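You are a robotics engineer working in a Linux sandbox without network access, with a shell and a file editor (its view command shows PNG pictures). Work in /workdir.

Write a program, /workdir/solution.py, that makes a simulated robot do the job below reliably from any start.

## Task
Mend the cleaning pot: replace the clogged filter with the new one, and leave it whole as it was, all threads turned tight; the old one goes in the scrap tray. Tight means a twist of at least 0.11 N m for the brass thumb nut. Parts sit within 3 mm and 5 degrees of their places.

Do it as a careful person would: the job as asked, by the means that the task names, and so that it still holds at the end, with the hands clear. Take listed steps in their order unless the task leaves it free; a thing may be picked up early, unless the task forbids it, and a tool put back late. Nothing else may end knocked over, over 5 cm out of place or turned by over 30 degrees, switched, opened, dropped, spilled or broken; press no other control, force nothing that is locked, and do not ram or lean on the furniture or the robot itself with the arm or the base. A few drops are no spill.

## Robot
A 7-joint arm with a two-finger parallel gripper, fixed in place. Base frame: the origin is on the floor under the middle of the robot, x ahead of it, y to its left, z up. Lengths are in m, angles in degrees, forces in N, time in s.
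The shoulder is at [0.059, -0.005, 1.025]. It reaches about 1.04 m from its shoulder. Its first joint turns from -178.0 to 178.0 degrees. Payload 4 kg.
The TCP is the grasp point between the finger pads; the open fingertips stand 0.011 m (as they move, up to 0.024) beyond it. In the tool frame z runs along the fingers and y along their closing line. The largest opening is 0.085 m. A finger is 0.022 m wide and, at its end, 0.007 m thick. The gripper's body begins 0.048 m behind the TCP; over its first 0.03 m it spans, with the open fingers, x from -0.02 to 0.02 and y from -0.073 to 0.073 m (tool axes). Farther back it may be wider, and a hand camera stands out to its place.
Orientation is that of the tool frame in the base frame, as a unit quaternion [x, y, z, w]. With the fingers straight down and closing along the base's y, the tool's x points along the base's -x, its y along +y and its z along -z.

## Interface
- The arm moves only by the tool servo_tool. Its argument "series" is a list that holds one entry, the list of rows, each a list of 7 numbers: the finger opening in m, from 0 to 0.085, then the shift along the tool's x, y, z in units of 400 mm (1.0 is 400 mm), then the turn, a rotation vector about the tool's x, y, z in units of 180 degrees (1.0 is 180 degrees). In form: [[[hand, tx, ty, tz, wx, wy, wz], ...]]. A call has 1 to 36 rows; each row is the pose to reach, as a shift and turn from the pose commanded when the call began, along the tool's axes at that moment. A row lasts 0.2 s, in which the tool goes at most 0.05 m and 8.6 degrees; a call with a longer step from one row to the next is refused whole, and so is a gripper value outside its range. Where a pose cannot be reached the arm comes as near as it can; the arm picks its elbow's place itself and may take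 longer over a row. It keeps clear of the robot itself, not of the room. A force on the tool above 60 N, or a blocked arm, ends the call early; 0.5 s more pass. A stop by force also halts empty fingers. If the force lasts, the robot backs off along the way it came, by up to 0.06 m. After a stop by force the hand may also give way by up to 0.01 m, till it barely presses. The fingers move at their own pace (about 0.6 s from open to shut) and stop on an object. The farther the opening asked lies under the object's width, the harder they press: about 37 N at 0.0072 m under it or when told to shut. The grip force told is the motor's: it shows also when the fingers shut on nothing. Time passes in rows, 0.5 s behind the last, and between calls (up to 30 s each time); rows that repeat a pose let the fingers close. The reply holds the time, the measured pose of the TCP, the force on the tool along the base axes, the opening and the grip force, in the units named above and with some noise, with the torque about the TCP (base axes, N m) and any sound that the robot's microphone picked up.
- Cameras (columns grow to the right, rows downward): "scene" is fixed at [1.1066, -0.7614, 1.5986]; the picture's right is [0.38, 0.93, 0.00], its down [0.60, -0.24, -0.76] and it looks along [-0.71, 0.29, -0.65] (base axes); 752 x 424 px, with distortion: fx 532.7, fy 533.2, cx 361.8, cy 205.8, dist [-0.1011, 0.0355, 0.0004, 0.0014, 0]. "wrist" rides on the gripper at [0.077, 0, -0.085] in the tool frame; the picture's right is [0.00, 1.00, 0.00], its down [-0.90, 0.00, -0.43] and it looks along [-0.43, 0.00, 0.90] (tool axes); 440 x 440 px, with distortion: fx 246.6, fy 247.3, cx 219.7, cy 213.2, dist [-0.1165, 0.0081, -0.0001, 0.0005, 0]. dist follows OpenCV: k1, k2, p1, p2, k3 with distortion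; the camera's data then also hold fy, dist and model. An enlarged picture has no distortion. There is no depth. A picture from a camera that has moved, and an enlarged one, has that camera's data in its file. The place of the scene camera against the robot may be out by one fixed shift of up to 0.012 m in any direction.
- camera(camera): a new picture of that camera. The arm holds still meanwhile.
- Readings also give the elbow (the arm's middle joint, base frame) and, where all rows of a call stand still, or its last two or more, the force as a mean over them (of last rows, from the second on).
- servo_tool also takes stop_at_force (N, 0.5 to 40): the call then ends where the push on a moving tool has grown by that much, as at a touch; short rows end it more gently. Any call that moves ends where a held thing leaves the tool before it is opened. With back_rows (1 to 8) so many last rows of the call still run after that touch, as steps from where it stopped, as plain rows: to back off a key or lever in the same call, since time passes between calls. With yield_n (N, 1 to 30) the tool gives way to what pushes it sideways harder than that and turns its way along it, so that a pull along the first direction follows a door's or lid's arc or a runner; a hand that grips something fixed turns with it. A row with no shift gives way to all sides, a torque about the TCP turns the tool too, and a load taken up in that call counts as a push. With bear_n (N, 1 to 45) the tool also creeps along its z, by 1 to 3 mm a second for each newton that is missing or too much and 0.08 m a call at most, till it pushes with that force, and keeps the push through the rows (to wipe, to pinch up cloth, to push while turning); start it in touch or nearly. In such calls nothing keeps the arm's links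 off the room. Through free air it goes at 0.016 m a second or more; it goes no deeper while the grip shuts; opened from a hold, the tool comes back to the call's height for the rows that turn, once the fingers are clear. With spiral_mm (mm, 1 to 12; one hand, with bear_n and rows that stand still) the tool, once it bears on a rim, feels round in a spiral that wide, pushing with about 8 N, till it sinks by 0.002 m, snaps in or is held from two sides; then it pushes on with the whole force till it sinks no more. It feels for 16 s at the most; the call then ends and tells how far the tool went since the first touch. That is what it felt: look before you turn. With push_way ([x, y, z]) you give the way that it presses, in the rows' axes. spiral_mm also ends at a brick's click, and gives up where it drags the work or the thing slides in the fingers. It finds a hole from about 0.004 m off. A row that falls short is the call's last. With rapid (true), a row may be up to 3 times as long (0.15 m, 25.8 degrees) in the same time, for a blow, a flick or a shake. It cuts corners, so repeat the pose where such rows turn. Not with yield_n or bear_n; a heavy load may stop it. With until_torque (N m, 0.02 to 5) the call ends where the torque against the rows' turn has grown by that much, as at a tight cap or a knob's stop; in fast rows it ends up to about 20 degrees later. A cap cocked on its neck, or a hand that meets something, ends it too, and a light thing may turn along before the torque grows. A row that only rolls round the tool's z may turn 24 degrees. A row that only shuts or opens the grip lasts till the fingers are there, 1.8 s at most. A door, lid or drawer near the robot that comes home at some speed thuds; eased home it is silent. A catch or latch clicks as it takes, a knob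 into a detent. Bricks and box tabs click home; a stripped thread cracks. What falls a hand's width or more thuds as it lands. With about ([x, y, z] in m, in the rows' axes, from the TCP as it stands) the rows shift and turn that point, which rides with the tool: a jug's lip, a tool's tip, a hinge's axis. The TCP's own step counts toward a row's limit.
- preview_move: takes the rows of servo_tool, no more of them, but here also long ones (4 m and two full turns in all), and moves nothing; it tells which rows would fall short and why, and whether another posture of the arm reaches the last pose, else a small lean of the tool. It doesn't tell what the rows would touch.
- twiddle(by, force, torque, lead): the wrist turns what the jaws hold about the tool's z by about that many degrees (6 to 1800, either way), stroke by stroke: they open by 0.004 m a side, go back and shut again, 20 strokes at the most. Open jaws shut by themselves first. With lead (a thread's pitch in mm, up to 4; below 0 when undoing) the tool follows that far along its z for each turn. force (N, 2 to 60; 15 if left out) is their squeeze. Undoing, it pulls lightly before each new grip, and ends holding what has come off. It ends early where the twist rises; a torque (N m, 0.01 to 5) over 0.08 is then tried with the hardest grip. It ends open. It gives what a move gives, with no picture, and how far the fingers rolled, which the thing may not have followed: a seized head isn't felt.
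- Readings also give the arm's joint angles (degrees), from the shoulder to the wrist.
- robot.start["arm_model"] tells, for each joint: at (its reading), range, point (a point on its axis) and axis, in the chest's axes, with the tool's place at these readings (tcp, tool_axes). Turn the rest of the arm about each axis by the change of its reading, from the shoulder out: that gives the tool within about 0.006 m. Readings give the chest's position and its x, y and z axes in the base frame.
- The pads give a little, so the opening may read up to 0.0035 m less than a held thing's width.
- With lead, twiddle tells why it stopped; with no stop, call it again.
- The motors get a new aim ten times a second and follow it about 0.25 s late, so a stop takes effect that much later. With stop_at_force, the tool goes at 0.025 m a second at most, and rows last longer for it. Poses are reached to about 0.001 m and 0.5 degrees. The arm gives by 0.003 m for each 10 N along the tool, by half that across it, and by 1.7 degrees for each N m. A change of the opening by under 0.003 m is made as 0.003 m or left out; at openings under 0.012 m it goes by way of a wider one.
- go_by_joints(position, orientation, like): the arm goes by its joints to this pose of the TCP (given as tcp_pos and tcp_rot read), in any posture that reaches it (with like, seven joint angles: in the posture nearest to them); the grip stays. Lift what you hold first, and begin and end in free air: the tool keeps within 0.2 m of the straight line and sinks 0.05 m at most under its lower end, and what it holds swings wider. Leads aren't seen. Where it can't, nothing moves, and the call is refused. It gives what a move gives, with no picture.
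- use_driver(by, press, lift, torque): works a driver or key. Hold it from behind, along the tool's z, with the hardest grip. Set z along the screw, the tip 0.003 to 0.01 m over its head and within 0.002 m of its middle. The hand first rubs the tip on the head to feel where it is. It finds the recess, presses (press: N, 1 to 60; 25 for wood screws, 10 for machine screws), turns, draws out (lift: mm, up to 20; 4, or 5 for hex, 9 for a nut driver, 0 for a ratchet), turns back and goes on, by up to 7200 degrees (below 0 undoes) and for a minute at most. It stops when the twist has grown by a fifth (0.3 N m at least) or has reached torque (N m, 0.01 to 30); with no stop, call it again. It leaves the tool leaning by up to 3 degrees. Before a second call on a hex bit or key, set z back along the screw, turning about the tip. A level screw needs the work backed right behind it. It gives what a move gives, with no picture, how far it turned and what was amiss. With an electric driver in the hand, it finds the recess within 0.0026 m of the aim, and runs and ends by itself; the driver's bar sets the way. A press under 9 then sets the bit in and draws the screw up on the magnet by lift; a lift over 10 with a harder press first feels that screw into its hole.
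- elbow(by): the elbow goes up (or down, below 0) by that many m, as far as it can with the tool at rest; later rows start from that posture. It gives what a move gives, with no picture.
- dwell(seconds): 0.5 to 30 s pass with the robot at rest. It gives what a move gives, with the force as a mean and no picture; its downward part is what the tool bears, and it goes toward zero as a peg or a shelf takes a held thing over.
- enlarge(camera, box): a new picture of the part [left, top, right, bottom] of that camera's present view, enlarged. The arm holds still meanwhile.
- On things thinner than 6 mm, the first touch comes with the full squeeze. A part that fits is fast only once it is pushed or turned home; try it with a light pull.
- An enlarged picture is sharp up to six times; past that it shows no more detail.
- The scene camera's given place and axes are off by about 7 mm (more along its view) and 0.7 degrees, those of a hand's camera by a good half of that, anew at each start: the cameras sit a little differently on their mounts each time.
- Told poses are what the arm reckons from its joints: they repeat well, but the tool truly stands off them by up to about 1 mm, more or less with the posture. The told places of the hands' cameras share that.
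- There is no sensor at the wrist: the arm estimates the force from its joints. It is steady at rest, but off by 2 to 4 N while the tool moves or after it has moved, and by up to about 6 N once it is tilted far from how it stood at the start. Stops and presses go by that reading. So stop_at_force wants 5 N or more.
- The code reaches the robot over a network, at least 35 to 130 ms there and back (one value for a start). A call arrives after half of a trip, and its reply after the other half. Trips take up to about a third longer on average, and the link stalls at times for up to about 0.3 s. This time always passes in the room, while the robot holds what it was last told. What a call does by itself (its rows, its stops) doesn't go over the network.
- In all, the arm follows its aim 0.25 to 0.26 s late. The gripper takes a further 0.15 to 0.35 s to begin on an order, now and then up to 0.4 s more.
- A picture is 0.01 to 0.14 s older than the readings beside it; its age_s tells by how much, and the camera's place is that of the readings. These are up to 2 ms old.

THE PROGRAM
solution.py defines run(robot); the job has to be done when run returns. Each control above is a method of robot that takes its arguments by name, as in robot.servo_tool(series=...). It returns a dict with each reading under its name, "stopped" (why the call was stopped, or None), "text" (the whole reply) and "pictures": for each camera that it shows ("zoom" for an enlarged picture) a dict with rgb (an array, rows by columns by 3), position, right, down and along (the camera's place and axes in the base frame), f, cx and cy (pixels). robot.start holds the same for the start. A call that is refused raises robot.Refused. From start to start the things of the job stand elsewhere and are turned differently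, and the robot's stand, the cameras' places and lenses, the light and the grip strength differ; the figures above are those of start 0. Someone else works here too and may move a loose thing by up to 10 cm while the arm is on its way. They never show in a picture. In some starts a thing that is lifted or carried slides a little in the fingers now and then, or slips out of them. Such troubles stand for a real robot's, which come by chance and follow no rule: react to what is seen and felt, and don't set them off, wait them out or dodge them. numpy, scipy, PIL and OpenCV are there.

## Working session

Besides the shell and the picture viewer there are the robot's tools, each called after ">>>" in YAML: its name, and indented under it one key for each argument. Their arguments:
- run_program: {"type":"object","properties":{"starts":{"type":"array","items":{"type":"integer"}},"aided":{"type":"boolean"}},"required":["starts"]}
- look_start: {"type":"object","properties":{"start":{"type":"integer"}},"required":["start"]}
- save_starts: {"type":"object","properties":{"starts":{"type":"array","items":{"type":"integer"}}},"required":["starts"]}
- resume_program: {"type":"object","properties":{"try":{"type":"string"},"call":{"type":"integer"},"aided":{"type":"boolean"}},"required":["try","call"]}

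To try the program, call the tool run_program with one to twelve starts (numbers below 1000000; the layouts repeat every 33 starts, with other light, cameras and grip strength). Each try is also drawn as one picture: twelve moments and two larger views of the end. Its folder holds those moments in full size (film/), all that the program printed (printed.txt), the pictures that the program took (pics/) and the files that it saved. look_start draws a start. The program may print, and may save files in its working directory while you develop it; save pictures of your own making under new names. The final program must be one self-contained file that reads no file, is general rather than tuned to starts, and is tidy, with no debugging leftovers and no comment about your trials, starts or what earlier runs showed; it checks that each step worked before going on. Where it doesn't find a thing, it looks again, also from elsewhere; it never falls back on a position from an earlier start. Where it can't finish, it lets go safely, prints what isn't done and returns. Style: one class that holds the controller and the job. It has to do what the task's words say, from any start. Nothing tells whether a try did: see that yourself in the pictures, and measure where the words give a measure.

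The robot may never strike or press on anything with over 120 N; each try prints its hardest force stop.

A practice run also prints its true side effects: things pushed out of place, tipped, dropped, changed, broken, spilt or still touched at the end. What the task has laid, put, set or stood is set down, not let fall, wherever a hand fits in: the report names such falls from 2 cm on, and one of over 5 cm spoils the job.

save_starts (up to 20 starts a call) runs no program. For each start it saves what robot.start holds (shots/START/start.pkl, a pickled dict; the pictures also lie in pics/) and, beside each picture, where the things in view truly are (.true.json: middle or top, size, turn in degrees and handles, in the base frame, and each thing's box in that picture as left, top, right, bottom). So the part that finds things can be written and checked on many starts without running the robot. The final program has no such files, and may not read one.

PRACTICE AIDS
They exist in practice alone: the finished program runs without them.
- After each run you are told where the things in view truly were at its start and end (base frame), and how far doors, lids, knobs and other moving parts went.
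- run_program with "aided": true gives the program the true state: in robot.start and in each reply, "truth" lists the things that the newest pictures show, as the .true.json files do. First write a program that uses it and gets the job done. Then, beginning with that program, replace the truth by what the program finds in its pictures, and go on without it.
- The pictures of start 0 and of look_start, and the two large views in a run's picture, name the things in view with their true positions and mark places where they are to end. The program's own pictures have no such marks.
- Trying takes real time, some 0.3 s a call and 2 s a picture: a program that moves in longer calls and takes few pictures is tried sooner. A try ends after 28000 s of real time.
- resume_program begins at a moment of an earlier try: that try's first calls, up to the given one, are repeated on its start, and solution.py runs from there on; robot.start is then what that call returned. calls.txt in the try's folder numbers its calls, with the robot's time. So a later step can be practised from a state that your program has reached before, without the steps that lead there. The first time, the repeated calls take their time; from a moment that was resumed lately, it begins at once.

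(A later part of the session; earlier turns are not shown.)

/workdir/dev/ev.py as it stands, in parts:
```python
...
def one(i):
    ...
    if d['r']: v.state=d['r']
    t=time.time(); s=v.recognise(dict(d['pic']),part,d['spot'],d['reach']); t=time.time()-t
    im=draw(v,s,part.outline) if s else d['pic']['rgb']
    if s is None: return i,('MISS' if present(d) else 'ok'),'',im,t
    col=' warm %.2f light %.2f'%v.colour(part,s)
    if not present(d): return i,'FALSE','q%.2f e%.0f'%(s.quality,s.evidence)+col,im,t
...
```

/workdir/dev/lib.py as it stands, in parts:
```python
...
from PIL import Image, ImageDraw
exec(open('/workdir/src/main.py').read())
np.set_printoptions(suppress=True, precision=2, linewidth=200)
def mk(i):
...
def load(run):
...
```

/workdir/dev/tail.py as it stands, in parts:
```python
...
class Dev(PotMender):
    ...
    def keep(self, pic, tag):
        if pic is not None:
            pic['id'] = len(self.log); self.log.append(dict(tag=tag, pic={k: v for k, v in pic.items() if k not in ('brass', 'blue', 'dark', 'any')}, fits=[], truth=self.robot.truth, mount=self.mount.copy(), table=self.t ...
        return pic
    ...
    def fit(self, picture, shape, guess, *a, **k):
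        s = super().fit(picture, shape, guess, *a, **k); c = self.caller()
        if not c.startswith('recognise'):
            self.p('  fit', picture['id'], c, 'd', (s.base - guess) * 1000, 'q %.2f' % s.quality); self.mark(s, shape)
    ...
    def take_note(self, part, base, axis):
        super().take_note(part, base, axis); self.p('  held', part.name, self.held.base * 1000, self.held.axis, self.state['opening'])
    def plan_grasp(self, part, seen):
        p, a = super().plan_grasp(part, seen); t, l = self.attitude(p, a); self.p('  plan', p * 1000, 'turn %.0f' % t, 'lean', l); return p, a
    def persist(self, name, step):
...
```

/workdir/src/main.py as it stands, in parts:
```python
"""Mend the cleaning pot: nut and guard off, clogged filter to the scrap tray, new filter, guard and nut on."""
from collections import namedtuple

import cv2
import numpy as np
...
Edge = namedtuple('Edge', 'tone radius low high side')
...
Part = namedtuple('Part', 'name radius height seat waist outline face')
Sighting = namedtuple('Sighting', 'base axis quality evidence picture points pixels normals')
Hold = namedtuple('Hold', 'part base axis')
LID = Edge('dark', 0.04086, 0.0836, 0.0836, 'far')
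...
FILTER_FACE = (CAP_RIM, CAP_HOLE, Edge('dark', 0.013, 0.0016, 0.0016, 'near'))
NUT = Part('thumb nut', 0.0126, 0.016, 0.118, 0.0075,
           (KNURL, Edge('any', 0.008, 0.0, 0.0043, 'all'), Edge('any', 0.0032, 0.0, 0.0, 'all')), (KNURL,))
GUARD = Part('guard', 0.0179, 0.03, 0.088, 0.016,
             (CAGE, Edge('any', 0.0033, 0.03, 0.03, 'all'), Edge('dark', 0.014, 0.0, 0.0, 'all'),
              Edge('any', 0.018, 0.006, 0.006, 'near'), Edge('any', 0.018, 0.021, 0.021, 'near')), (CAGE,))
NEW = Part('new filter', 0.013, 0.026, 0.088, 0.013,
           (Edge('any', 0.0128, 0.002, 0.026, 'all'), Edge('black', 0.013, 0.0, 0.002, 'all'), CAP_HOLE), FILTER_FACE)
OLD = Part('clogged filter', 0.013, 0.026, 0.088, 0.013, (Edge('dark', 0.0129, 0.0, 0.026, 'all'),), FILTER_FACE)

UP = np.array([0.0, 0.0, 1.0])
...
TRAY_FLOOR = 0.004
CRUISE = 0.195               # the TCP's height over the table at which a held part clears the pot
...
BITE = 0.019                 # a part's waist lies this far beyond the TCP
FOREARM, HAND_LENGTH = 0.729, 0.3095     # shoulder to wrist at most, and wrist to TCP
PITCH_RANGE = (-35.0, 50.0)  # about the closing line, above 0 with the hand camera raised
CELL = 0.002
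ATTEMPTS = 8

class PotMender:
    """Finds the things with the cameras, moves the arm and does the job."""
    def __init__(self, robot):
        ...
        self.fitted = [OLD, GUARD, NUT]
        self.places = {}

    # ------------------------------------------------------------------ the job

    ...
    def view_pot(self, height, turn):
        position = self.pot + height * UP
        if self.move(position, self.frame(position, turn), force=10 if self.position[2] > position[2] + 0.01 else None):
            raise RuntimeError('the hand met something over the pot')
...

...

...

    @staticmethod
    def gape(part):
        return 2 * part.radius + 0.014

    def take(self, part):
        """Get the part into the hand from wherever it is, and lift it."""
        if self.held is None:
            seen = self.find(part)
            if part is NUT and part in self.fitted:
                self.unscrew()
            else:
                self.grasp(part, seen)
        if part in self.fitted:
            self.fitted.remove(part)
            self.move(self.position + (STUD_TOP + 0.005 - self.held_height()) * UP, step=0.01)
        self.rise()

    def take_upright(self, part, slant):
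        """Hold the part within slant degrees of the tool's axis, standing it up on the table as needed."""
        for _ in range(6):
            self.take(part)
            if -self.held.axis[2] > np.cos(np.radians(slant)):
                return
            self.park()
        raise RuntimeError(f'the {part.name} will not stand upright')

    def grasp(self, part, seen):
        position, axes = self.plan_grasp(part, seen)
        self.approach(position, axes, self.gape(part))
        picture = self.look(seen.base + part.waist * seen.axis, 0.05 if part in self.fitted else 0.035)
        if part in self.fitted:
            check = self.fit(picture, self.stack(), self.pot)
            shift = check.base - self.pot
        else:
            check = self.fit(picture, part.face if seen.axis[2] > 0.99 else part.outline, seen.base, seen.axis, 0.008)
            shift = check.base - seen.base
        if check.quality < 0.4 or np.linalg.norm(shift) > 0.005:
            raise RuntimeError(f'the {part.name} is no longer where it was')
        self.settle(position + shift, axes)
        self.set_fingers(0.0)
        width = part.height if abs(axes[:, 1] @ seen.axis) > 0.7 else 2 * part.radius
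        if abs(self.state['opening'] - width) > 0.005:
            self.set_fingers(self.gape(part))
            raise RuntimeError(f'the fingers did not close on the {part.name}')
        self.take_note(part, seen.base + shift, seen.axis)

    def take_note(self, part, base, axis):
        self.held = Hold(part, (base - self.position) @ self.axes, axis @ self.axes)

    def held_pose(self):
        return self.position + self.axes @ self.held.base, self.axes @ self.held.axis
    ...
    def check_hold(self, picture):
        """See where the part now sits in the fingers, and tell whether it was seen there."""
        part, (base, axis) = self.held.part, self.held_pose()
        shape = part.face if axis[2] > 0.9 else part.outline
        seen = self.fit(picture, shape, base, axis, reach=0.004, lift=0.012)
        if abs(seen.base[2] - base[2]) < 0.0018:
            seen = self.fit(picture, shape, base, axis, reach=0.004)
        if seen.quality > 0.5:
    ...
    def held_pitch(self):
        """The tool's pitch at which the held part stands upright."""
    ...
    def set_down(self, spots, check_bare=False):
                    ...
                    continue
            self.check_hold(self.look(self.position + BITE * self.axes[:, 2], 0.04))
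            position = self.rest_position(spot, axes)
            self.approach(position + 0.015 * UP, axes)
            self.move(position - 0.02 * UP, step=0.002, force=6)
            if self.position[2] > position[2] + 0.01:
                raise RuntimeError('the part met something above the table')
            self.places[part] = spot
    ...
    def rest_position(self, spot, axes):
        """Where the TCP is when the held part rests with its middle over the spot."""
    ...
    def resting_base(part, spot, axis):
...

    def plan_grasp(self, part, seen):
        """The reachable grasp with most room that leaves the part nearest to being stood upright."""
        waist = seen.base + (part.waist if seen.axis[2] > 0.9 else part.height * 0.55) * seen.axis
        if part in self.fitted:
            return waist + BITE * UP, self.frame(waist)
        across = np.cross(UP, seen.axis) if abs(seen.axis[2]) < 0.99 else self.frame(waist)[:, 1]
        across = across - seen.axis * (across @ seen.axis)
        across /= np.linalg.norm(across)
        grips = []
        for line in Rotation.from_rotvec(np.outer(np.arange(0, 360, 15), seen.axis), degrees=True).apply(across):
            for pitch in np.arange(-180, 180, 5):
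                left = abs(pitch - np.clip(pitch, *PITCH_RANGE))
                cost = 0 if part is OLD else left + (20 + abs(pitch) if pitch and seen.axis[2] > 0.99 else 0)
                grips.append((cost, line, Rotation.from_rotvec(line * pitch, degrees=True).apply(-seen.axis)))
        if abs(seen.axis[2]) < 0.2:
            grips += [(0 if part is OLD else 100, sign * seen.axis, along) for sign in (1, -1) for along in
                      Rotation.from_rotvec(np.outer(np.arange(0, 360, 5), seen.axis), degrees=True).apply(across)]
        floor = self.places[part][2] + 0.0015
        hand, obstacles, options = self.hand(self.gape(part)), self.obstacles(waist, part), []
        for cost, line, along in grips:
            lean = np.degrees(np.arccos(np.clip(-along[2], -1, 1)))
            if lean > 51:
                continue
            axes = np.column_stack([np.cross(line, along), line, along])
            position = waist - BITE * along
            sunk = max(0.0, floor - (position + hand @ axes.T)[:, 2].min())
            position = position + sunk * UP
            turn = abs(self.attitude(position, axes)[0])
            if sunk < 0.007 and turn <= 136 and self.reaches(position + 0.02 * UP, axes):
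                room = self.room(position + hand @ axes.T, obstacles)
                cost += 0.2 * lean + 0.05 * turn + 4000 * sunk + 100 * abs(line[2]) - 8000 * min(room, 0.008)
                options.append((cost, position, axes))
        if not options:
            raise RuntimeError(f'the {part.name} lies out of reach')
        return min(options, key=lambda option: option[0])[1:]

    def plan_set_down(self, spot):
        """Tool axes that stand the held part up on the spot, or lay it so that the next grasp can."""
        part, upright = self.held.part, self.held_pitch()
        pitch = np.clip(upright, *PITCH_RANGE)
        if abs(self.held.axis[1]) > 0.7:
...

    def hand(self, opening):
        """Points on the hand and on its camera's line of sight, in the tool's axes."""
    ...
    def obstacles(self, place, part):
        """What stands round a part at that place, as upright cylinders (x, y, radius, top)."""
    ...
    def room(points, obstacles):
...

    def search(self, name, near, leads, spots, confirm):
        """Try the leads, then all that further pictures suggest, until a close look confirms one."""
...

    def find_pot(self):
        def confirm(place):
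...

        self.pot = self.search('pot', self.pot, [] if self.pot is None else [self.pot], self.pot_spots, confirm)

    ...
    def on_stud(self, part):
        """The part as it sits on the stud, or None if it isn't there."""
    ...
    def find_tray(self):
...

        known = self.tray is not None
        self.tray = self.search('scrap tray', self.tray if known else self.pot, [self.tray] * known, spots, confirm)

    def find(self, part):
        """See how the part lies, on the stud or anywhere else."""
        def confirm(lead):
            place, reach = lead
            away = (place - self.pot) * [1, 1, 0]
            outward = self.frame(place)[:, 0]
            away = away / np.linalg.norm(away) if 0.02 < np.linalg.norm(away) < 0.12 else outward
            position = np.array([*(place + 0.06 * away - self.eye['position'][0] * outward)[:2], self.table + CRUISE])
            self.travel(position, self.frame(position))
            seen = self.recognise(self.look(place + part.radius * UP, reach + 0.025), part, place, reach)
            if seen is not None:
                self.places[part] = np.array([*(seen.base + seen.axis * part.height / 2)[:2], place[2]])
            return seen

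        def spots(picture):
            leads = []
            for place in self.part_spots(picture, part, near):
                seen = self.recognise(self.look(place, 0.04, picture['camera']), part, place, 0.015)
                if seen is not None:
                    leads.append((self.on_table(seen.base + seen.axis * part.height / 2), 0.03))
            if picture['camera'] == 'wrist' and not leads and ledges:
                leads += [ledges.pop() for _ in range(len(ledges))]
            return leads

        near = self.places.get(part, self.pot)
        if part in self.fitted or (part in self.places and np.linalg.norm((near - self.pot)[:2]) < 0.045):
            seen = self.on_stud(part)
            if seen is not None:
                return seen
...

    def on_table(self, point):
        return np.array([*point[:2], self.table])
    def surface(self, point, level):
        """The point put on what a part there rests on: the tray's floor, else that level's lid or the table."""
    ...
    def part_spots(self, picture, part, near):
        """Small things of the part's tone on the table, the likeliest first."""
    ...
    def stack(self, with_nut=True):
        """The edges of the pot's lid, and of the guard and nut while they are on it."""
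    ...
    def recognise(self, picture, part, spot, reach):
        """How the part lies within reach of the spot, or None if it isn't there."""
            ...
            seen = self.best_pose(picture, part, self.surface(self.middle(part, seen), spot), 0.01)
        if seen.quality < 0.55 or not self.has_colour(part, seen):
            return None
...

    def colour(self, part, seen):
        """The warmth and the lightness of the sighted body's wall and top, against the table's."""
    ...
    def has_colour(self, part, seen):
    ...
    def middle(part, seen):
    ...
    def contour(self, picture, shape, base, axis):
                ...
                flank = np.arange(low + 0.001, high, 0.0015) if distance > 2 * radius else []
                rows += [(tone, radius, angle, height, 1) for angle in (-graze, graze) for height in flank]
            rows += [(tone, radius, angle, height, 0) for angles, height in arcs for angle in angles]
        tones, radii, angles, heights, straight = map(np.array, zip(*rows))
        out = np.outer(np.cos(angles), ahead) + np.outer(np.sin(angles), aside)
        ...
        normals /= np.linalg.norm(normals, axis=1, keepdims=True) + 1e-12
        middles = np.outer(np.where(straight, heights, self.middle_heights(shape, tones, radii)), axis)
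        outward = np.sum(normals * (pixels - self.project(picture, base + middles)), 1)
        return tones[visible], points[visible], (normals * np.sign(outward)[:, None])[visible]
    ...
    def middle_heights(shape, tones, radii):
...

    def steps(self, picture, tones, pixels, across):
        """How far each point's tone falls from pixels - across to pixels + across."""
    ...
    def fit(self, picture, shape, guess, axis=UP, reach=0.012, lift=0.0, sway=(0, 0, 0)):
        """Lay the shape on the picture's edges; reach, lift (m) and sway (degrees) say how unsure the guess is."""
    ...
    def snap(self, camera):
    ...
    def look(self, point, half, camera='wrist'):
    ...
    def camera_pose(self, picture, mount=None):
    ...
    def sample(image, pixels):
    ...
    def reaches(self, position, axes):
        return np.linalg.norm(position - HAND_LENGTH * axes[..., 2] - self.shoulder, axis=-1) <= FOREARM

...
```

```bash
cd /workdir/dev; cat > st.py <<'E'
import re,collections,numpy as np
G=collections.defaultdict(list)
for l in open('/workdir/dev/ev.txt'):
    m=re.search(r'\d+ \S+ \d+ (.*) (wrist|scene) ok q(\S+) e(\S+) err(\S+) .*warm (\S+) light (\S+) (\d+)',l)
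    if not m:
        if ' ok ' not in l: print(l.strip())
        continue
    G[(m[1],m[2],m[8])].append([float(m[k]) for k in (3,5,6,7)])
np.set_printoptions(precision=2,suppress=True)
for k,v in sorted(G.items()): v=np.array(v); print(k,len(v),'q/err/warm/light min',v.min(0),'max',v.max(0))
E
python st.py; python ev.py "d['name']=='clogged filter'" all >/dev/null
```

```text
190 bad 7 time 2.1
54 017_start7 13 new filter scene FALSE q0.56 e17 warm -0.00 light 0.25 0
80 018_start3 12 new filter scene FALSE q0.57 e17 warm -0.01 light 0.29 0
89 018_start3 52 new filter scene FALSE q0.67 e39 warm 0.03 light 0.17 0
305 020_start19 29 guard wrist MISS  0
331 020_start22 30 guard scene MISS  90
336 020_start22 41 guard scene MISS  180
407 020_start6 22 new filter scene FALSE q0.65 e35 warm 0.02 light 0.17 90
('clogged filter', 'wrist', '0') 8 q/err/warm/light min [0.86 0.5  0.13 0.49] max [0.92 2.3  0.14 0.54]
('guard', 'scene', '0') 1 q/err/warm/light min [ 0.98  6.3  -0.53  0.62] max [ 0.98  6.3  -0.53  0.62]
('guard', 'scene', '180') 2 q/err/warm/light min [ 0.61  4.5  -0.39  0.41] max [ 0.84 11.6  -0.38  0.44]
('guard', 'scene', '90') 1 q/err/warm/light min [ 0.71  4.8  -0.47  0.49] max [ 0.71  4.8  -0.47  0.49]
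('guard', 'wrist', '0') 13 q/err/warm/light min [ 0.85  0.3  -0.5   0.63] max [ 0.92  2.9  -0.44  0.68]
('guard', 'wrist', '172') 1 q/err/warm/light min [ 0.87  2.6  -0.15  0.64] max [ 0.87  2.6  -0.15  0.64]
('guard', 'wrist', '180') 5 q/err/warm/light min [ 0.87  0.5  -0.27  0.5 ] max [ 0.92  1.9  -0.15  0.67]
('guard', 'wrist', '90') 15 q/err/warm/light min [ 0.63  0.6  -0.52  0.39] max [ 0.82  1.6  -0.45  0.54]
('new filter', 'scene', '0') 23 q/err/warm/light min [ 0.52  2.2  -0.04  0.75] max [ 1.   17.4   0.03  1.22]
('new filter', 'scene', '180') 1 q/err/warm/light min [0.83 4.8  0.03 0.58] max [0.83 4.8  0.03 0.58]
('new filter', 'scene', '90') 6 q/err/warm/light min [0.59 2.6  0.01 0.77] max [ 0.73 16.7   0.03  1.05]
('new filter', 'wrist', '0') 40 q/err/warm/light min [ 0.92  0.3  -0.05  1.02] max [0.99 2.5  0.01 1.25]
('new filter', 'wrist', '180') 2 q/err/warm/light min [0.95 0.6  0.03 0.51] max [0.96 1.9  0.03 0.71]
('new filter', 'wrist', '90') 28 q/err/warm/light min [0.55 0.3  0.01 0.95] max [0.89 2.3  0.02 1.09]
('thumb nut', 'scene', '180') 2 q/err/warm/light min [0.83 9.4  0.27 0.51] max [ 0.92 13.5   0.44  0.51]
('thumb nut', 'wrist', '0') 10 q/err/warm/light min [0.99 0.2  0.39 0.47] max [1.   2.3  0.51 0.74]
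('thumb nut', 'wrist', '180') 18 q/err/warm/light min [0.74 0.5  0.1  0.51] max [0.92 2.4  0.23 0.82]
```

View /workdir/pics/s.png

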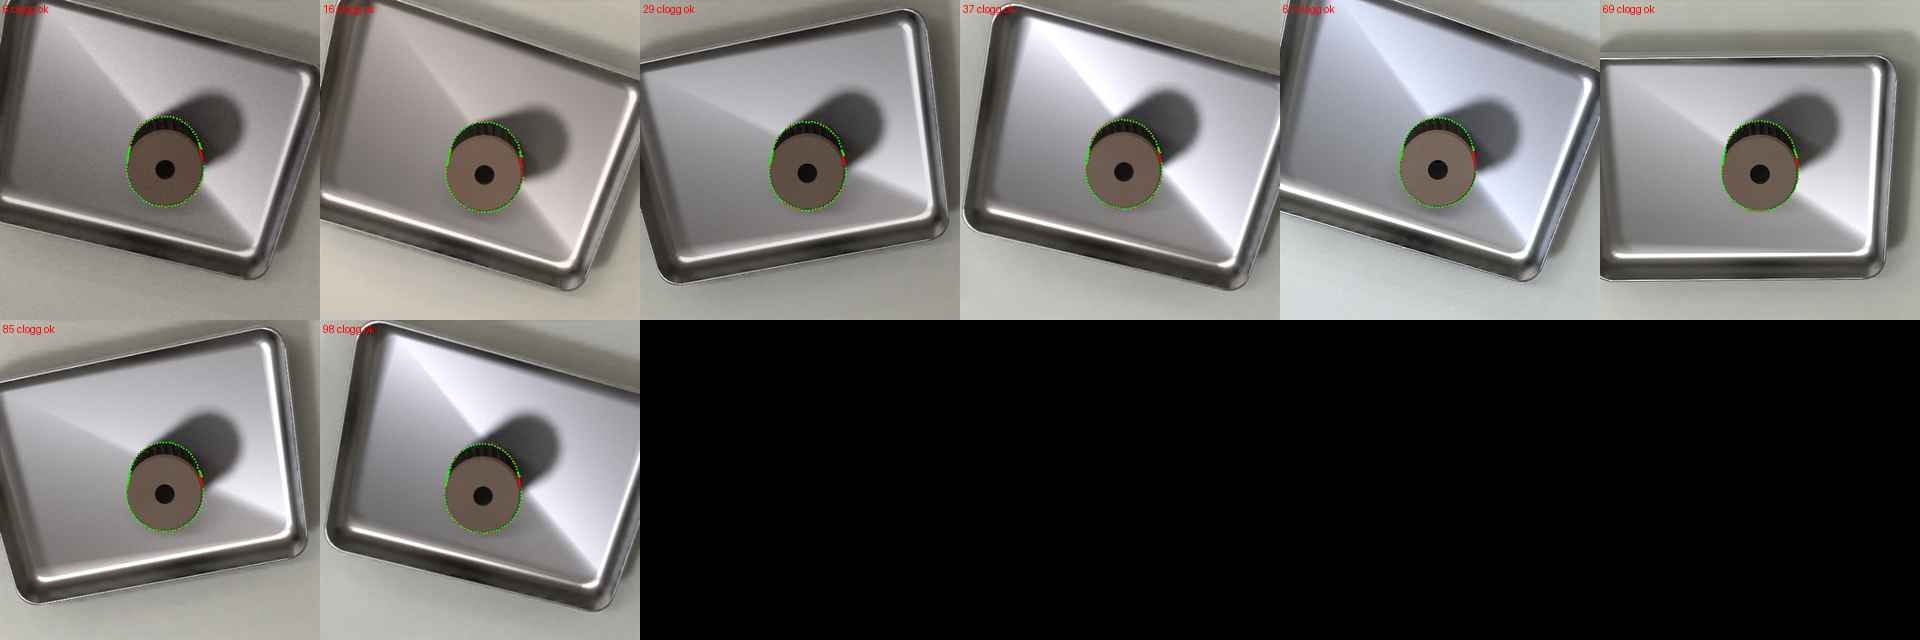

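```bash
cd /workdir/dev; python - <<'E'
from lib import *
np.set_printoptions(precision=3)
s=pickle.load(open('/workdir/shots/0/start.pkl','rb'))
for k,v in s['arm_model'].items(): print(k,np.array(v).tolist())
for run,ids in (('020_start6',[51,52]),('020_start22',[52,53,54,55,56,57,65,66,67,68,69]),('020_start19',[40,43,45,50,66,71,76])):
    L=load(run); v=mk(int(run.split('start')[1]))
    for j in ids:
        r=L[j]['r']; v.state=r; t,l=v.attitude(v.position,v.axes); w=v.position-HAND_LENGTH*v.axes[:,2]-v.shoulder
        print(run[-2:],j,r['joint angles'],'turn %.0f'%t,'lean out/side',np.round(l@v.frame(v.position)[:,[1,0]]),'wrist r %.3f z %.3f'%(np.hypot(*w[:2]),w[2]))
E
grep -h "out of reach," ../runs/020*/log.txt | cut -c1-400 | sed 's/out of reach, approached as far as the arm can//' | head -20
```

```text
at [-9.33, 13.85, 30.74, 84.07, -7.13, 84.21, -139.98]
range [[-175.0, 175.0], [-126.0, 126.0], [-175.0, 175.0], [2.0, 145.0], [-175.0, 175.0], [-117.0, 117.0], [-175.0, 175.0]]
point [[0.06, 0.0, -0.1284], [0.0591, -0.0053, 0.0], [0.1078, -0.0198, 0.2043], [0.1615, -0.023, 0.4078], [0.3241, -0.1516, 0.3852], [0.4048, -0.2193, 0.3742], [0.4046, -0.2187, 0.2067]]
axis [[0.0, 0.0, 1.0], [0.1622, 0.9868, 0.0], [-0.2362, 0.0388, -0.9709], [0.6291, 0.7676, -0.1223], [-0.761, 0.6403, 0.1043], [0.6439, 0.7651, 0.001], [0.0019, -0.003, 1.0]]
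slides [False, False, False, False, False, False, False]
tcp [0.4044, -0.2182, 0.0647]
tool_axes [[-1.0, 0.001, 0.0019], [0.001, 1.0, 0.003], [-0.0019, 0.003, -1.0]]
t6 51 [-45.8, 47.8, 75.0, 88.3, 133.4, -80.1, -140.7] turn 0 lean out/side [0. 0.] wrist r 0.493 z 0.220
t6 52 [-76.8, 80.1, 36.1, 29.8, 150.7, -113.1, -168.3] turn 1 lean out/side [-38.  -1.] wrist r 0.712 z -0.012
22 52 [-36.9, 60.7, 0.2, 72.9, 39.4, 68.0, 47.0] turn 88 lean out/side [ -1. -39.] wrist r 0.595 z -0.011
22 53 [-37.2, 47.3, -0.7, 67.9, 36.6, 82.4, 58.3] turn 88 lean out/side [ -1. -39.] wrist r 0.594 z 0.151
22 54 [-126.5, 22.1, -47.4, 145.0, 152.1, 35.9, -148.8] turn -0 lean out/side [50. -0.] wrist r 0.210 z 0.109
22 55 [-126.3, 22.1, -47.3, 145.0, 152.2, 36.0, -148.9] turn -0 lean out/side [50. -0.] wrist r 0.210 z 0.108
22 56 [-137.3, 31.4, -64.8, 144.9, 140.0, 43.5, -133.2] turn 0 lean out/side [50.  1.] wrist r 0.211 z 0.105
22 57 [-100.1, 38.9, -61.3, 128.0, 130.2, 40.1, -116.9] turn -0 lean out/side [50. -0.] wrist r 0.310 z 0.109
22 65 [-29.0, 67.6, 43.0, 82.0, 4.6, 58.5, -114.3] turn -92 lean out/side [ -2. -47.] wrist r 0.562 z -0.041
22 66 [-27.1, 52.4, 47.6, 79.2, 10.3, 72.3, -106.6] turn -92 lean out/side [ -2. -47.] wrist r 0.563 z 0.120
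22 67 [-42.0, 67.8, 26.7, 22.4, -0.1, 117.6, 46.1] turn 44 lean out/side [-25. -25.] wrist r 0.703 z 0.164
22 68 [-42.0, 67.8, 26.6, 22.4, 0.0, 117.6, 46.1] turn 44 lean out/side [-25. -25.] wrist r 0.703 z 0.164
22 69 [-41.5, 38.7, 28.9, 75.5, -18.5, 70.5, 13.7] turn -0 lean out/side [-0. -0.] wrist r 0.546 z 0.219
19 40 [-126.1, 64.8, -36.6, 88.2, 2.7, 67.5, -47.3] turn -59 lean out/side [-23.  38.] wrist r 0.528 z -0.038
19 43 [-38.8, 49.5, -14.7, 69.6, 49.6, 89.4, -130.5] turn -91 lean out/side [ -1. -45.] wrist r 0.591 z 0.130
19 45 [-100.3, 79.7, -75.9, 77.0, 49.9, 67.5, 70.3] turn 92 lean out/side [-1. 28.] wrist r 0.572 z 0.027
19 50 [-51.6, 70.4, -41.5, 68.5, 72.9, 91.3, 33.0] turn 88 lean out/side [ -1. -41.] wrist r 0.607 z -0.019
19 66 [-113.2, 81.5, -45.3, 20.9, 32.5, 66.3, 36.9] turn 37 lean out/side [17. 13.] wrist r 0.721 z 0.037
19 71 [-96.8, 72.6, -64.4, 77.6, 40.3, 61.3, 75.4] turn 92 lean out/side [-1. 25.] wrist r 0.570 z 0.030
19 76 [-112.8, 82.0, -41.9, 31.9, 2.3, 81.8, -75.5] turn -88 lean out/side [-1. 41.] wrist r 0.706 z -0.018
 398.7   stop move<approach<set_down<park [0.0708, -0.4473, 0.9304] [-1.6, 2.1, -0.6]  [': row 1 (row 1: joint 4 at its end (1 is at the shoulder); short by 0.018 m and 0.0 degrees)']
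 485.0   stop move<travel<approach<set_down [0.3723, -0.4733, 0.9346] [-0.2, -0.4, 1.3]  [': row 1 (row 1: joint 6 at its end (1 is at the shoulder); short by 0.007 m and 1.0 degrees)']
 496.5   stop move<rise<travel<confirm [0.3756, -0.4755, 0.9241] [-0.5, -1.1, -0.9]  [': row 4 (row 4: joint 6 at its end (1 is at the shoulder); short by 0.011 m and 0.0 degrees)']
 560.6   stop move<travel<approach<set_down [0.3732, -0.473, 0.9339] [-0.2, -0.9, 0.3]  [': row 1 (row 1: joint 6 at its end (1 is at the shoulder); short by 0.006 m and 1.0 degrees)']
 571.4   stop move<rise<travel<confirm [0.3753, -0.4743, 0.9231] [-0.5, -0.1, 0.2]  [': row 4 (row 4: joint 6 at its end (1 is at the shoulder); short by 0.011 m and 0.0 degrees)']
 238.7   stop drop<job<run<<module> [0.0725, -0.7038, 0.9342] [0.3, 1.0, 1.8]  [': row 2 (row 2: joint 4 at its end (1 is at the shoulder); short by 0.011 m and 0.0 degrees)', 'heard: thud']
 239.3   stop move<travel<approach<grasp [0.1064, -0.5143, 0.9351] [-2.5, 1.7, 0.9]  [': row 6 (row 6: joint 6, 7 at its end (1 is at the shoulder); short by 0.004 m and 6.0 degrees)']
 249.9   stop move<rise<take<take_upright [0.106, -0.518, 0.8495] [-3.2, 0.7, 1.0]  [': row 3 (row 3: joint 5, 6, 7 at its end (1 is at the shoulder); short by 0.02 m and 0.0 degrees)']
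 250.7   stop move<rise<take<take_upright [0.1059, -0.5166, 0.858] [-2.5, 0.5, -0.5]  [': row 1 (row 1: joint 5, 6, 7 at its end (1 is at the shoulder); short by 0.02 m and 0.0 degrees)']
 251.5   stop move<rise<take<take_upright [0.1056, -0.5156, 0.8666] [-1.0, -0.7, -0.9]  [': row 1 (row 1: joint 5, 6, 7 at its end (1 is at the shoulder); short by 0.017 m and 0.0 degrees)']
 252.3   stop move<rise<take<take_upright [0.1051, -0.5136, 0.8771] [-1.5, -0.3, -0.2]  [': row 1 (row 1: joint 5, 6, 7 at its end (1 is at the shoulder); short by 0.024 m and 0.0 degrees)']
 253.0   stop move<rise<take<take_upright [0.1047, -0.5113, 0.8857] [-3.0, 1.2, -0.8]  [': row 1 (row 1: joint 5, 6, 7 at its end (1 is at the shoulder); short by 0.02 m and 0.0 degrees)']
 253.8   stop move<rise<take<take_upright [0.1048, -0.51, 0.8979] [-2.4, -0.6, -2.0]  [': row 1 (row 1: joint 5, 6, 7 at its end (1 is at the shoulder); short by 0.013 m and 0.0 degrees)']
 254.6   stop move<rise<take<take_upright [0.1039, -0.5082, 0.9068] [-2.9, -0.4, 0.4]  [': row 1 (row 1: joint 5, 6, 7 at its end (1 is at the shoulder); short by 0.01 m and 0.0 degrees)']
 255.3   stop move<rise<take<take_upright [0.1049, -0.5066, 0.915] [-1.9, -2.3, 0.6]  [': row 1 (row 1: joint 5, 6, 7 at its end (1 is at the shoulder); short by 0.02 m and 0.0 degrees)']
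```

```bash
cd /workdir/dev; sed -n 58,62p ../runs/020_start5/log.txt | cut -c1-250; python - <<'E'
from lib import *
L=load('020_start5'); e=L[25]; v=mk(5); v.mount=e['mount']; v.table=e['table']; v.pot=e['pot']; v.tray,v.tray_turn=e['tray']; v.state=e['r']; v.fitted=[OLD,GUARD]
print(e['T']['scrap tray'],v.tray,v.tray_turn, e['T']['cleaning pot'], v.pot)
p=np.array([74.42,-699.12,766.3])/1000; v.places[NUT]=v.on_table(p)
ob=v.obstacles(p-BITE*UP,NUT); h=v.hand(v.gape(NUT))
print([(t,round(v.room(p+h@v.frame(p,t).T,ob)*1000,1)) for t in range(-135,136,15)])
P=p+h@v.frame(p,-60).T
b=np.linalg.norm(P[:,None,:2]-ob[:,:2],axis=2)-ob[:,2]; m=np.maximum(b,P[:,2:]-ob[:,3]); 
for i in np.argsort(m.min(1))[:6]: print(h[i]*1000,m[i].min()*1000,ob[m[i].argmin()]*1000)
print(np.linalg.norm((p-v.pot)[:2]))
E
ls ../runs/020_start5/film | head -20
```

```text
 245.2   plan [  74.42 -699.12  766.3 ] turn -60 lean [ 0. -0.  0.]
 253.4   stop move<approach<grasp<take [0.0746, -0.699, 0.7801] [0.9, 0.1, 3.7] stopped in row 8: the force on the tool  []
 255.0   stop move<approach<grasp<take [0.0743, -0.6991, 0.78] [1.5, 0.8, 4.0] stopped in row 5: the force on the tool  []
Setback (recover): the hand met something on its way down
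 260.1   recognise 25 thumb nut [  74.42 -699.12  739.8 ] (array([  74.51, -698.64,  739.8 ]), array([0., 0., 1.]), 'q 0.65') ('TRUE', [0.077, -0.7, 0.748], 24.0, 180)
{'name': 'scrap tray', 'centre': [0.015, -0.638, 0.749], 'size': [0.11, 0.08, 0.018], 'yaw': 180.0, 'tilt': 0, 'foot_top_z': [0.74, 0.758]} [ 0.01 -0.63  0.74] 0 {'name': 'cleaning pot', 'centre': [0.154, -0.651, 0.803], 'size': [0.101, 0.094, 0.127], 'yaw': 150.0, 'tilt': 0, 'foot_top_z': [0.74, 0.867]} [ 0.15 -0.65  0.74]
[(-135, np.float64(-20.9)), (-120, np.float64(-21.4)), (-105, np.float64(-12.5)), (-90, np.float64(-8.5)), (-75, np.float64(-3.8)), (-60, np.float64(-0.1)), (-45, np.float64(-1.9)), (-30, np.float64(-7.8)), (-15, np.float64(-8.5)), (0, np.float64(-18.6)), (15, np.float64(-22.4)), (30, np.float64(-19.0)), (45, np.float64(-20.9)), (60, np.float64(-21.4)), (75, np.float64(-12.5)), (90, np.float64(-8.5)), (105, np.float64(-14.9)), (120, np.float64(-22.0)), (135, np.float64(-19.1))]
[-3.67 26.6  23.8 ] -0.12050464360753793 [  61.   -671.77    4.    757.8 ]
[-3.67 29.6   8.  ] 0.49999999999994493 [  61.   -671.77    4.    757.8 ]
[ 0.  29.6  8. ] 0.49999999999994493 [  61.   -671.77    4.    757.8 ]
[ 0.  26.6 23.8] 0.6108493417334558 [  61.   -671.77    4.    757.8 ]
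[-7.33 29.6   8.  ] 0.7136217492772039 [  61.   -671.77    4.    757.8 ]
[-35.  -0. -75.] 0.7444903739627848 [ 149.31 -648.02   55.    849.8 ]
0.09065968941247292
00_0s.png
01_22s.png
02_39s.png
03_59s.png
04_83s.png
05_110s.png
06_133s.png
07_166s.png
08_209s.png
09_242s.png
10_302s.png
11_359s.png
```

```bash
cd /workdir; python - <<'E'
s=open('src/main.py').read()
def rep(a,b,n=1):
    global s
    assert s.count(a)>=1,a
    s=s.replace(a,b)
def between(a,b,new):
    global s
    i=s.index(a); j=s.index(b,i); s=s[:i]+new+s[j:]
rep("from collections import namedtuple\n","from collections import namedtuple\nfrom itertools import chain\n")
rep("OLD = Part('clogged filter', 0.013, 0.026, 0.088, 0.013, (Edge('dark', 0.0129, 0.0, 0.026, 'all'),), FILTER_FACE)",
"OLD = Part('clogged filter', 0.013, 0.026, 0.088, 0.013,\n           (Edge('dark', 0.0129, 0.0, 0.026, 'all'), Edge('any', 0.0129, 0.0, 0.026, 'all')), FILTER_FACE)")
rep("FOREARM, HAND_LENGTH = 0.729, 0.3095     # shoulder to wrist at most, and wrist to TCP\n",
"UPPER_ARM, FOREARM, HAND_LENGTH = 0.421, 0.314, 0.3095\nSTRETCH = 0.729              # from the shoulder to the wrist at most\n")
rep("axis=-1) <= FOREARM","axis=-1) <= STRETCH")
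rep("CELL = 0.002\n","TOPPLE = 22.0                # let go at a lesser tilt, a part settles as meant\nCELL = 0.002\n")
rep("        self.places = {}\n","        self.places = {}\n        self.failed_grasps = []\n")
between("    def grasp(self, part, seen):","    def take_note(",'''    def grasp(self, part, seen):
        position, axes = self.plan_grasp(part, seen)
        self.failed_grasps.append((position, axes))
        self.approach(position, axes, self.gape(part))
        shift = self.shift_of(part, seen) if seen.axis[2] > 0.99 else np.zeros(3)
        self.settle(position + shift, axes)
        self.set_fingers(0.0)
        width = part.height if abs(axes[:, 1] @ seen.axis) > 0.7 else 2 * part.radius
        if abs(self.state['opening'] - width) > 0.005:
            self.set_fingers(self.gape(part))
            raise RuntimeError(f'the fingers did not close on the {part.name}')
        self.failed_grasps.clear()
        self.take_note(part, seen.base + shift, seen.axis)

    def shift_of(self, part, seen):
        """How far the upright part, now between the open fingers, stands from where it was seen."""
        picture = self.look(seen.base + part.waist * UP, 0.05 if part in self.fitted else 0.035)
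        shape, base, reach = (self.stack(), self.pot, 0.012) if part in self.fitted else (part.face, seen.base, 0.008)
        check = self.fit(picture, shape, base, reach=reach)
        if check.quality < 0.4 or np.linalg.norm(check.base - base) > 0.005:
            raise RuntimeError(f'the {part.name} is no longer where it was')
        return check.base - base

''')
rep('''        shape = part.face if axis[2] > 0.9 else part.outline
        seen = self.fit(picture, shape, base, axis, reach=0.004, lift=0.012)
        if abs(seen.base[2] - base[2]) < 0.0018:
            seen = self.fit(picture, shape, base, axis, reach=0.004)''','''        seen = self.fit(picture, part.face, base, axis, reach=0.004, lift=0.012)
        if abs(seen.base[2] - base[2]) < 0.0018:
            seen = self.fit(picture, part.face, base, axis, reach=0.004)''')
rep('''"""See where the part now sits in the fingers''','''"""See where the upright part now sits in the fingers''')
rep('''            self.check_hold(self.look(self.position + BITE * self.axes[:, 2], 0.04))
''','''            if self.held.axis[2] < -0.99 and self.held_pose()[1][2] > 0.9:
                self.check_hold(self.look(self.position + BITE * self.axes[:, 2], 0.04))
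''')
rep("if self.position[2] > position[2] + 0.01:\n                raise RuntimeError('the part met","if self.position[2] > position[2] + 0.014:\n                raise RuntimeError('the part met")
between("    def plan_grasp(","    def hand(",'''    def plan_grasp(self, part, seen):
        """The reachable grasp with most room that leaves the part nearest to being stood upright."""
        waist = seen.base + (part.waist if seen.axis[2] > 0.9 else part.height * 0.55) * seen.axis
        if part in self.fitted:
            return waist + BITE * UP, self.frame(waist)
        floor = self.places[part][2] + 0.0015
        hand, obstacles, options = self.hand(self.gape(part)), self.obstacles(waist, part), []
        for cost, line, along in self.grips(seen.axis, self.frame(waist)[:, 1]):
            lean = np.degrees(np.arccos(np.clip(-along[2], -1, 1)))
            if lean > 51:
                continue
            axes = np.column_stack([np.cross(line, along), line, along])
            position = waist - BITE * along
            sunk = max(0.0, floor - (position + hand @ axes.T)[:, 2].min())
            position = position + sunk * UP
            turn = abs(self.attitude(position, axes)[0])
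            if sunk < 0.007 and turn <= 136 - 0.4 * lean and self.suits_arm(position, axes):
                room = self.room(position + hand @ axes.T, obstacles)
                cost = cost * (part is not OLD) + 0.2 * lean + 0.05 * turn + 4000 * sunk + 100 * abs(line[2])
                cost -= 8000 * min(room, 0.008) + 40000 * min(room - 0.001, 0)
                cost += sum(150 * max(0.0, 1 - np.linalg.norm(axes - tried) / 0.8)
                            for place, tried in self.failed_grasps if np.linalg.norm(place - position) < 0.02)
                options.append((cost, position, axes))
        if not options:
            raise RuntimeError(f'the {part.name} lies out of reach')
        return min(options, key=lambda option: option[0])[1:]

    @staticmethod
    def grips(axis, across):
        """The ways to hold a round part: a cost for the work left to stand it up, the closing line, the fingers' way."""
        if abs(axis[2]) < 0.99:
            across = np.cross(UP, axis) / np.linalg.norm(np.cross(UP, axis))
        lines = Rotation.from_rotvec(np.outer(np.arange(0, 360, 15), axis), degrees=True).apply(across)
        pitches = np.arange(-180, 180, 5)
        for line in lines:
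            alongs = Rotation.from_rotvec(np.outer(pitches, line), degrees=True).apply(-axis)
            for pitch, along in zip(pitches, alongs):
                tilt, stands = PotMender.best_rest(pitch)[1:]
                if axis[2] > 0.99:
                    yield (20 + abs(pitch) if pitch else 0), line, along
                else:
                    yield (0 if stands else 100) + 2 * tilt, line, along
            if abs(axis[2]) < 0.2:
                yield from ((120, sign * axis, line) for sign in (1, -1))

    @staticmethod
    def best_rest(upright):
        """For a part that is upright at that pitch: the pitch to let go at, the tilt left, and whether it stands."""
        pitch = np.clip(upright, *PITCH_RANGE)
        if abs(upright - pitch) <= TOPPLE:
            return pitch, abs(upright - pitch), True
        lying = min(upright + np.array([-270, -90, 90, 270]), key=lambda rest: abs(rest - np.mean(PITCH_RANGE)))
        pitch = np.clip(lying, *PITCH_RANGE)
        return pitch, abs(lying - pitch), False

    def plan_set_down(self, spot):
        """Tool axes that stand the held part up on the spot, or lay it so that the next grasp can."""
        part = self.held.part
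        if abs(self.held.axis[1]) > 0.7:
            pitch = 0.0
        elif part is OLD:
            pitch = np.clip((self.held_pitch() + 40) % 90 - 40, *PITCH_RANGE)
        else:
            pitch = self.best_rest(self.held_pitch())[0]
        hand, obstacles, options = self.hand(self.gape(part)), self.obstacles(spot, part), []
        for turn in (0, 30, -30, 60, -60, 90, -90):
            axes = self.frame(spot, turn, pitch)
            position = self.rest_position(spot, axes)
            room = self.room(position + hand @ axes.T, obstacles)
            if self.suits_arm(position, axes) and room > 0.003:
                outward = abs(axes @ self.held.axis @ self.frame(spot)[:, 0])
                options.append((0.1 * abs(turn) + 30 * outward - 1000 * min(room, 0.01), axes))
        return min(options, key=lambda option: option[0])[1] if options else None

    def suits_arm(self, position, axes):
        """Whether the arm gets there, and up from there, with its wrist bent the usual way and not too far."""
        if not self.reaches(position + 0.02 * UP, axes):
            return False
        for point in (position, self.on_table(position) + CRUISE * UP):
            along = self.leaned_into_reach(point, axes)[:, 2]
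            wrist = point - HAND_LENGTH * along - self.shoulder
            span, outward = np.linalg.norm(wrist), self.frame(self.shoulder + wrist)[:, 0]
            if span < 0.26:
                return False
            slope = (np.arcsin(wrist[2] / span)
                     - np.arccos((span ** 2 + FOREARM ** 2 - UPPER_ARM ** 2) / (2 * span * FOREARM)))
            if (along @ (outward * np.sin(slope) - UP * np.cos(slope)) < 0.15
                    or along @ (outward * np.cos(slope) + UP * np.sin(slope)) < -0.33):
                return False
        return True

''')
between("    def search(","    def find_pot(",'''    @staticmethod
    def search(name, confirm, *leads):
        """Try one likely place after another, until a close look confirms one."""
        for place in chain(*leads):
            found = confirm(place)
            if found is not None:
                return found
        raise RuntimeError(f'the {name} is nowhere to be seen')

    def survey(self, near, spots):
        """The spots that wide pictures of both cameras suggest, with the hand at one place after another."""
        yield from spots(self.snap('scene'))
        if near is None:
            near, height = self.position, self.position[2]
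        else:
            height = self.table + 0.28
        outward, aside = self.frame(near)[:, :2].T
        for out, across, turn in ((-0.05, 0, 0), (0, 0.15, 90), (0, -0.15, -90), (-0.18, 0, 0), (0.1, 0, 0)):
            position = np.array([*(near + out * outward + across * aside)[:2], height])
            span = np.linalg.norm((position - self.shoulder)[:2])
            position[:2] = self.shoulder[:2] + (position - self.shoulder)[:2] * np.clip(span, 0.35, 0.78) / span
            self.travel(position, self.frame(position, turn))
            yield from spots(self.snap('wrist'))
            yield from spots(self.snap('scene'))

''')
rep("        self.pot = self.search('pot', self.pot, [] if self.pot is None else [self.pot], self.pot_spots, confirm)",
"        known = [] if self.pot is None else [self.pot]\n        self.pot = self.search('pot', confirm, known, self.survey(self.pot, self.pot_spots))")
rep('''        known = self.tray is not None
        self.tray = self.search('scrap tray', self.tray if known else self.pot, [self.tray] * known, spots, confirm)''',
'''        known = [] if self.tray is None else [self.tray]
        self.tray = self.search('scrap tray', confirm, known, self.survey([*known, self.pot][0], spots))''')
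between("    def find(self, part):","    def on_table(",'''    def find(self, part):
        """See how the part lies, on the stud or anywhere else."""
        def confirm(place):
            away = (place - self.pot) * [1, 1, 0]
            outward = self.frame(place)[:, 0]
            away = away / np.linalg.norm(away) if 0.02 < np.linalg.norm(away) < 0.12 else outward
            position = self.on_table(place + 0.06 * away - self.eye['position'][0] * outward) + CRUISE * UP
            self.travel(position, self.frame(position))
            seen = self.recognise(self.look(place + part.radius * UP, 0.06), part, place, 0.038)
            if seen is not None:
                self.places[part] = self.surface(self.middle(part, seen), place)
            return seen

        def spots(picture):
            sightings = [self.recognise(self.look(place, 0.045, picture['camera']), part, place, 0.02)
                         for place in self.part_spots(picture, part, near)]
            return [self.on_table(self.middle(part, seen)) for seen in sightings if seen is not None]

        known = [self.places[part]] if part in self.places else []
        near = [*known, self.pot][0]
        if part in self.fitted or (known and np.linalg.norm((near - self.pot)[:2]) < 0.045):
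            seen = self.on_stud(part)
            if seen is not None:
                return seen
        ledges = [self.tray + TRAY_FLOOR * UP, self.pot + (LID.high + 0.002) * UP]
        return self.search(part.name, confirm, known, self.survey(near, spots), ledges)

''')
between("    def colour(self, part, seen):","    @staticmethod\n    def middle(",'''    def filter_kind(self, seen):
        """Which filter the sighted one is, by the colour of its wall and top against the table's; else None."""
        first = np.cross(seen.axis, [0.6, 0.48, 0.64])
        out = Rotation.from_rotvec(np.outer(np.arange(0, 360, 10), seen.axis), degrees=True).apply(
            first / np.linalg.norm(first))
        rings = [(1.0, share, out) for share in (0.35, 0.55, 0.7, 0.9)] + [(0.6, 1.0, seen.axis + 0 * out)]
        points = np.vstack([wide * NEW.radius * out + high * NEW.height * seen.axis for wide, high, _ in rings])
        facing = np.vstack([normals for _, _, normals in rings]) @ (self.camera_pose(seen.picture)[0] - seen.base)
        pixels = self.project(seen.picture, seen.base + points[facing > 0.6 * facing.max()])
        rgb = seen.picture['rgb']
        red, green, blue = np.median(self.sample(rgb, pixels[None])[0], 0) / np.percentile(rgb, 75, axis=(0, 1))
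        warmth = (red - blue) / (red + blue + 0.1)
        if not -0.1 < warmth < 0.3:
            return None
        return NEW if warmth < 0.08 and (red + green + blue) / 3 > 0.4 else OLD

''')
rep("if seen.quality < 0.55 or not self.has_colour(part, seen):","if seen.quality < 0.52 or (part in (NEW, OLD) and self.filter_kind(seen) is not part):")
# per-edge middle heights
rep('''                rows += [(tone, radius, angle, height, 1) for angle in (-graze, graze) for height in flank]
            rows += [(tone, radius, angle, height, 0) for angles, height in arcs for angle in angles]
        tones, radii, angles, heights, straight = map(np.array, zip(*rows))''','''                rows += [(tone, radius, angle, height, height, 1) for angle in (-graze, graze) for height in flank]
            rows += [(tone, radius, angle, height, (low + high) / 2, 0) for angles, height in arcs for angle in angles]
        tones, radii, angles, heights, middles, straight = map(np.array, zip(*rows))''')
rep('''        middles = np.outer(np.where(straight, heights, self.middle_heights(shape, tones, radii)), axis)
        outward = np.sum(normals * (pixels - self.project(picture, base + middles)), 1)''','''        outward = np.sum(normals * (pixels - self.project(picture, base + np.outer(middles, axis))), 1)''')
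between("    @staticmethod\n    def middle_heights","    def steps(","")
rep('''        if self.move(position, self.frame(position, turn), force=10 if self.position[2] > position[2] + 0.01 else None):''','''        downward = self.position[2] > position[2] + 0.01
        if self.move(position, self.frame(position, turn), force=10 if downward else None):''')
open('src/main.py','w').write(s)
t=open('dev/tail.py').read()
t=t.replace("('brass', 'blue', 'dark', 'any')","('brass', 'blue', 'dark', 'any', 'black')").replace("if not c.startswith('recognise'):","if not c.startswith(('recognise', 'best_pose')):")
t=t.replace("'turn %.0f' % t, 'lean', l); return p, a","'turn %.0f' % t, 'lean', l @ self.frame(p)[:, [1, 0]], 'room %.1f' % (1000 * self.room(p + self.hand(self.gape(part)) @ a.T, self.obstacles(p, part)))); return p, a")
t=t.replace("self.held.axis, self.state['opening'])","self.held.axis, self.state['opening'], 'j567', self.state['joint angles'][4:])")
open('dev/tail.py','w').write(t)
e=open('dev/ev.py').read()
e=e.replace("col=' warm %.2f light %.2f'%v.colour(part,s)","col=' warm 0 light 0'").replace("d['spot'],d['reach']); t=","d['spot'],0.02 if d['reach']<0.025 else 0.038); t=")
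open('dev/ev.py','w').write(e)
E
cd dev; cat > pl.py <<'E'
from lib import *
v=mk(0); v.pot=np.array([0.335,-0.637,0.74]); v.tray=np.array([0.171,-0.611,0.74]); v.fitted=[OLD]
for part in (NUT,GUARD,NEW,OLD):
  for r in (0.3,0.42,0.55,0.68,0.8):
    spot=v.on_table(v.shoulder+r*np.array([np.cos(-0.7),np.sin(-0.7),0])); out=[]
    for tilt,h in ((0,0),(180,0),(90,0),(90,45),(90,90),(90,135),(90,180)):
        axis=Rotation.from_euler('yz',[tilt,h-40],degrees=True).apply(UP); sp=spot; n=0; seq=''
        t=time.time()
        try:
          while n<6:
            v.places={part:sp}; seen=Sighting(v.resting_base(part,sp,axis),axis,1,1,None,None,None,None)
            p,a=v.plan_grasp(part,seen); n+=1
            v.held=Hold(part,(seen.base-p)@a,axis@a)
            if part is OLD: seq+=' tray %s'%(v.plan_set_down(v.tray+0.004*UP) is not None); break
            if -v.held.axis[2]>np.cos(np.radians(2 if part is NUT else 20)): break
            sp=np.array([0.45,-0.42,0.74]); b=v.plan_set_down(sp)
            if b is None: seq+='!'; break
            axis=b@v.held.axis; tl=np.degrees(np.arccos(axis[2])); seq+='>%.0f'%tl
            axis=UP if tl<45 else -UP if tl>135 else axis*[1,1,0]/np.hypot(*axis[:2])
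        except RuntimeError as e: seq+=' X'
        out.append('%d/%d:%d%s'%(tilt,h,n,seq))
    print(part.name[:5],r,' | '.join(out))
print(time.time()-t)
E
python pl.py
```

```text
thumb 0.3 0/0:1 | 180/0:3>90>5 | 90/0:2>0 | 90/45:2>0 | 90/90:2>0 | 90/135:3>90>5 | 90/180:3>90>5
thumb 0.42 0/0:1 | 180/0:3>90>5 | 90/0:2>5 | 90/45:2>0 | 90/90:2>0 | 90/135:2>15 | 90/180:3>90>5
thumb 0.55 0/0:1 | 180/0:3>90>5 | 90/0:2>20 | 90/45:2>10 | 90/90:2>0 | 90/135:2>10 | 90/180:3>90>5
thumb 0.68 0/0:1 | 180/0:3>90>5 | 90/0:3>90>0 | 90/45:2>20 | 90/90:2>0 | 90/135:2>15 | 90/180:3>90>5
thumb 0.8 0/0:2>0 | 180/0:3>90>5 | 90/0:3>90>0 | 90/45:3>90>0 | 90/90:3>90>0 | 90/135:2>5 | 90/180:2>20
guard 0.3 0/0:1 | 180/0:3>90>5 | 90/0:2>0 | 90/45:2>0 | 90/90:2>0 | 90/135:2>20 | 90/180:3>90>5
guard 0.42 0/0:1 | 180/0:3>90>5 | 90/0:2>5 | 90/45:2>0 | 90/90:2>0 | 90/135:2>15 | 90/180:3>90>5
guard 0.55 0/0:1 | 180/0:3>90>5 | 90/0:2>20 | 90/45:2>10 | 90/90:2>0 | 90/135:2>10 | 90/180:3>90>5
guard 0.68 0/0:1 | 180/0:3>90>5 | 90/0:3>90>0 | 90/45:2>20 | 90/90:2>0 | 90/135:2>15 | 90/180:3>90>5
guard 0.8 0/0:1 | 180/0:3>90>5 | 90/0:3>90>0 | 90/45:3>90>0 | 90/90:3>90>0 | 90/135:2>5 | 90/180:2>20
new f 0.3 0/0:1 | 180/0:3>90>5 | 90/0:2>0 | 90/45:2>0 | 90/90:2>0 | 90/135:2>20 | 90/180:3>90>5
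new f 0.42 0/0:1 | 180/0:3>90>5 | 90/0:2>5 | 90/45:2>0 | 90/90:2>0 | 90/135:2>15 | 90/180:3>90>5
new f 0.55 0/0:1 | 180/0:3>90>5 | 90/0:2>20 | 90/45:2>10 | 90/90:2>0 | 90/135:2>10 | 90/180:3>90>5
new f 0.68 0/0:1 | 180/0:3>90>5 | 90/0:3>90>0 | 90/45:2>20 | 90/90:2>0 | 90/135:2>15 | 90/180:3>90>5
new f 0.8 0/0:1 | 180/0:3>90>5 | 90/0:3>90>0 | 90/45:3>90>0 | 90/90:3>90>0 | 90/135:2>5 | 90/180:2>20
clogg 0.3 0/0:1 tray True | 180/0:1 tray True | 90/0:1 tray True | 90/45:1 tray True | 90/90:1 tray True | 90/135:1 tray True | 90/180:1 tray True
clogg 0.42 0/0:1 tray True | 180/0:1 tray True | 90/0:1 tray True | 90/45:1 tray True | 90/90:1 tray True | 90/135:1 tray True | 90/180:1 tray True
clogg 0.55 0/0:1 tray True | 180/0:1 tray True | 90/0:1 tray True | 90/45:1 tray True | 90/90:1 tray True | 90/135:1 tray True | 90/180:1 tray True
clogg 0.68 0/0:1 tray True | 180/0:1 tray True | 90/0:1 tray True | 90/45:1 tray True | 90/90:1 tray True | 90/135:1 tray True | 90/180:1 tray True
clogg 0.8 0/0:1 tray True | 180/0:1 tray True | 90/0:1 tray True | 90/45:1 tray True | 90/90:1 tray True | 90/135:1 tray True | 90/180:1 tray True
0.008409261703491211
```

```bash
cd /workdir; (cat src/main.py dev/tail.py dev/exp4.py; echo "SALT = 1; LIMIT = 600; PARTS = [NUT, GUARD, NEW, OLD]") > solution.py; cd dev; python - <<'E'
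from lib import *
G={}
for i in range(33):
    s=pickle.load(open(f'/workdir/shots/{i}/start.pkl','rb')); G.setdefault((int(abs(s['pictures']['scene']['position'][0])*1e5)+1)%4,[]).append(i)
print(G)
E
```

```text
{1: [0, 1, 3, 6, 7, 10, 13, 14, 18, 20, 26, 32], 2: [2, 5], 3: [4, 8, 9, 11, 12, 15, 16, 17, 19, 21, 22, 23, 24, 25, 27, 28, 29, 30, 31]}
```

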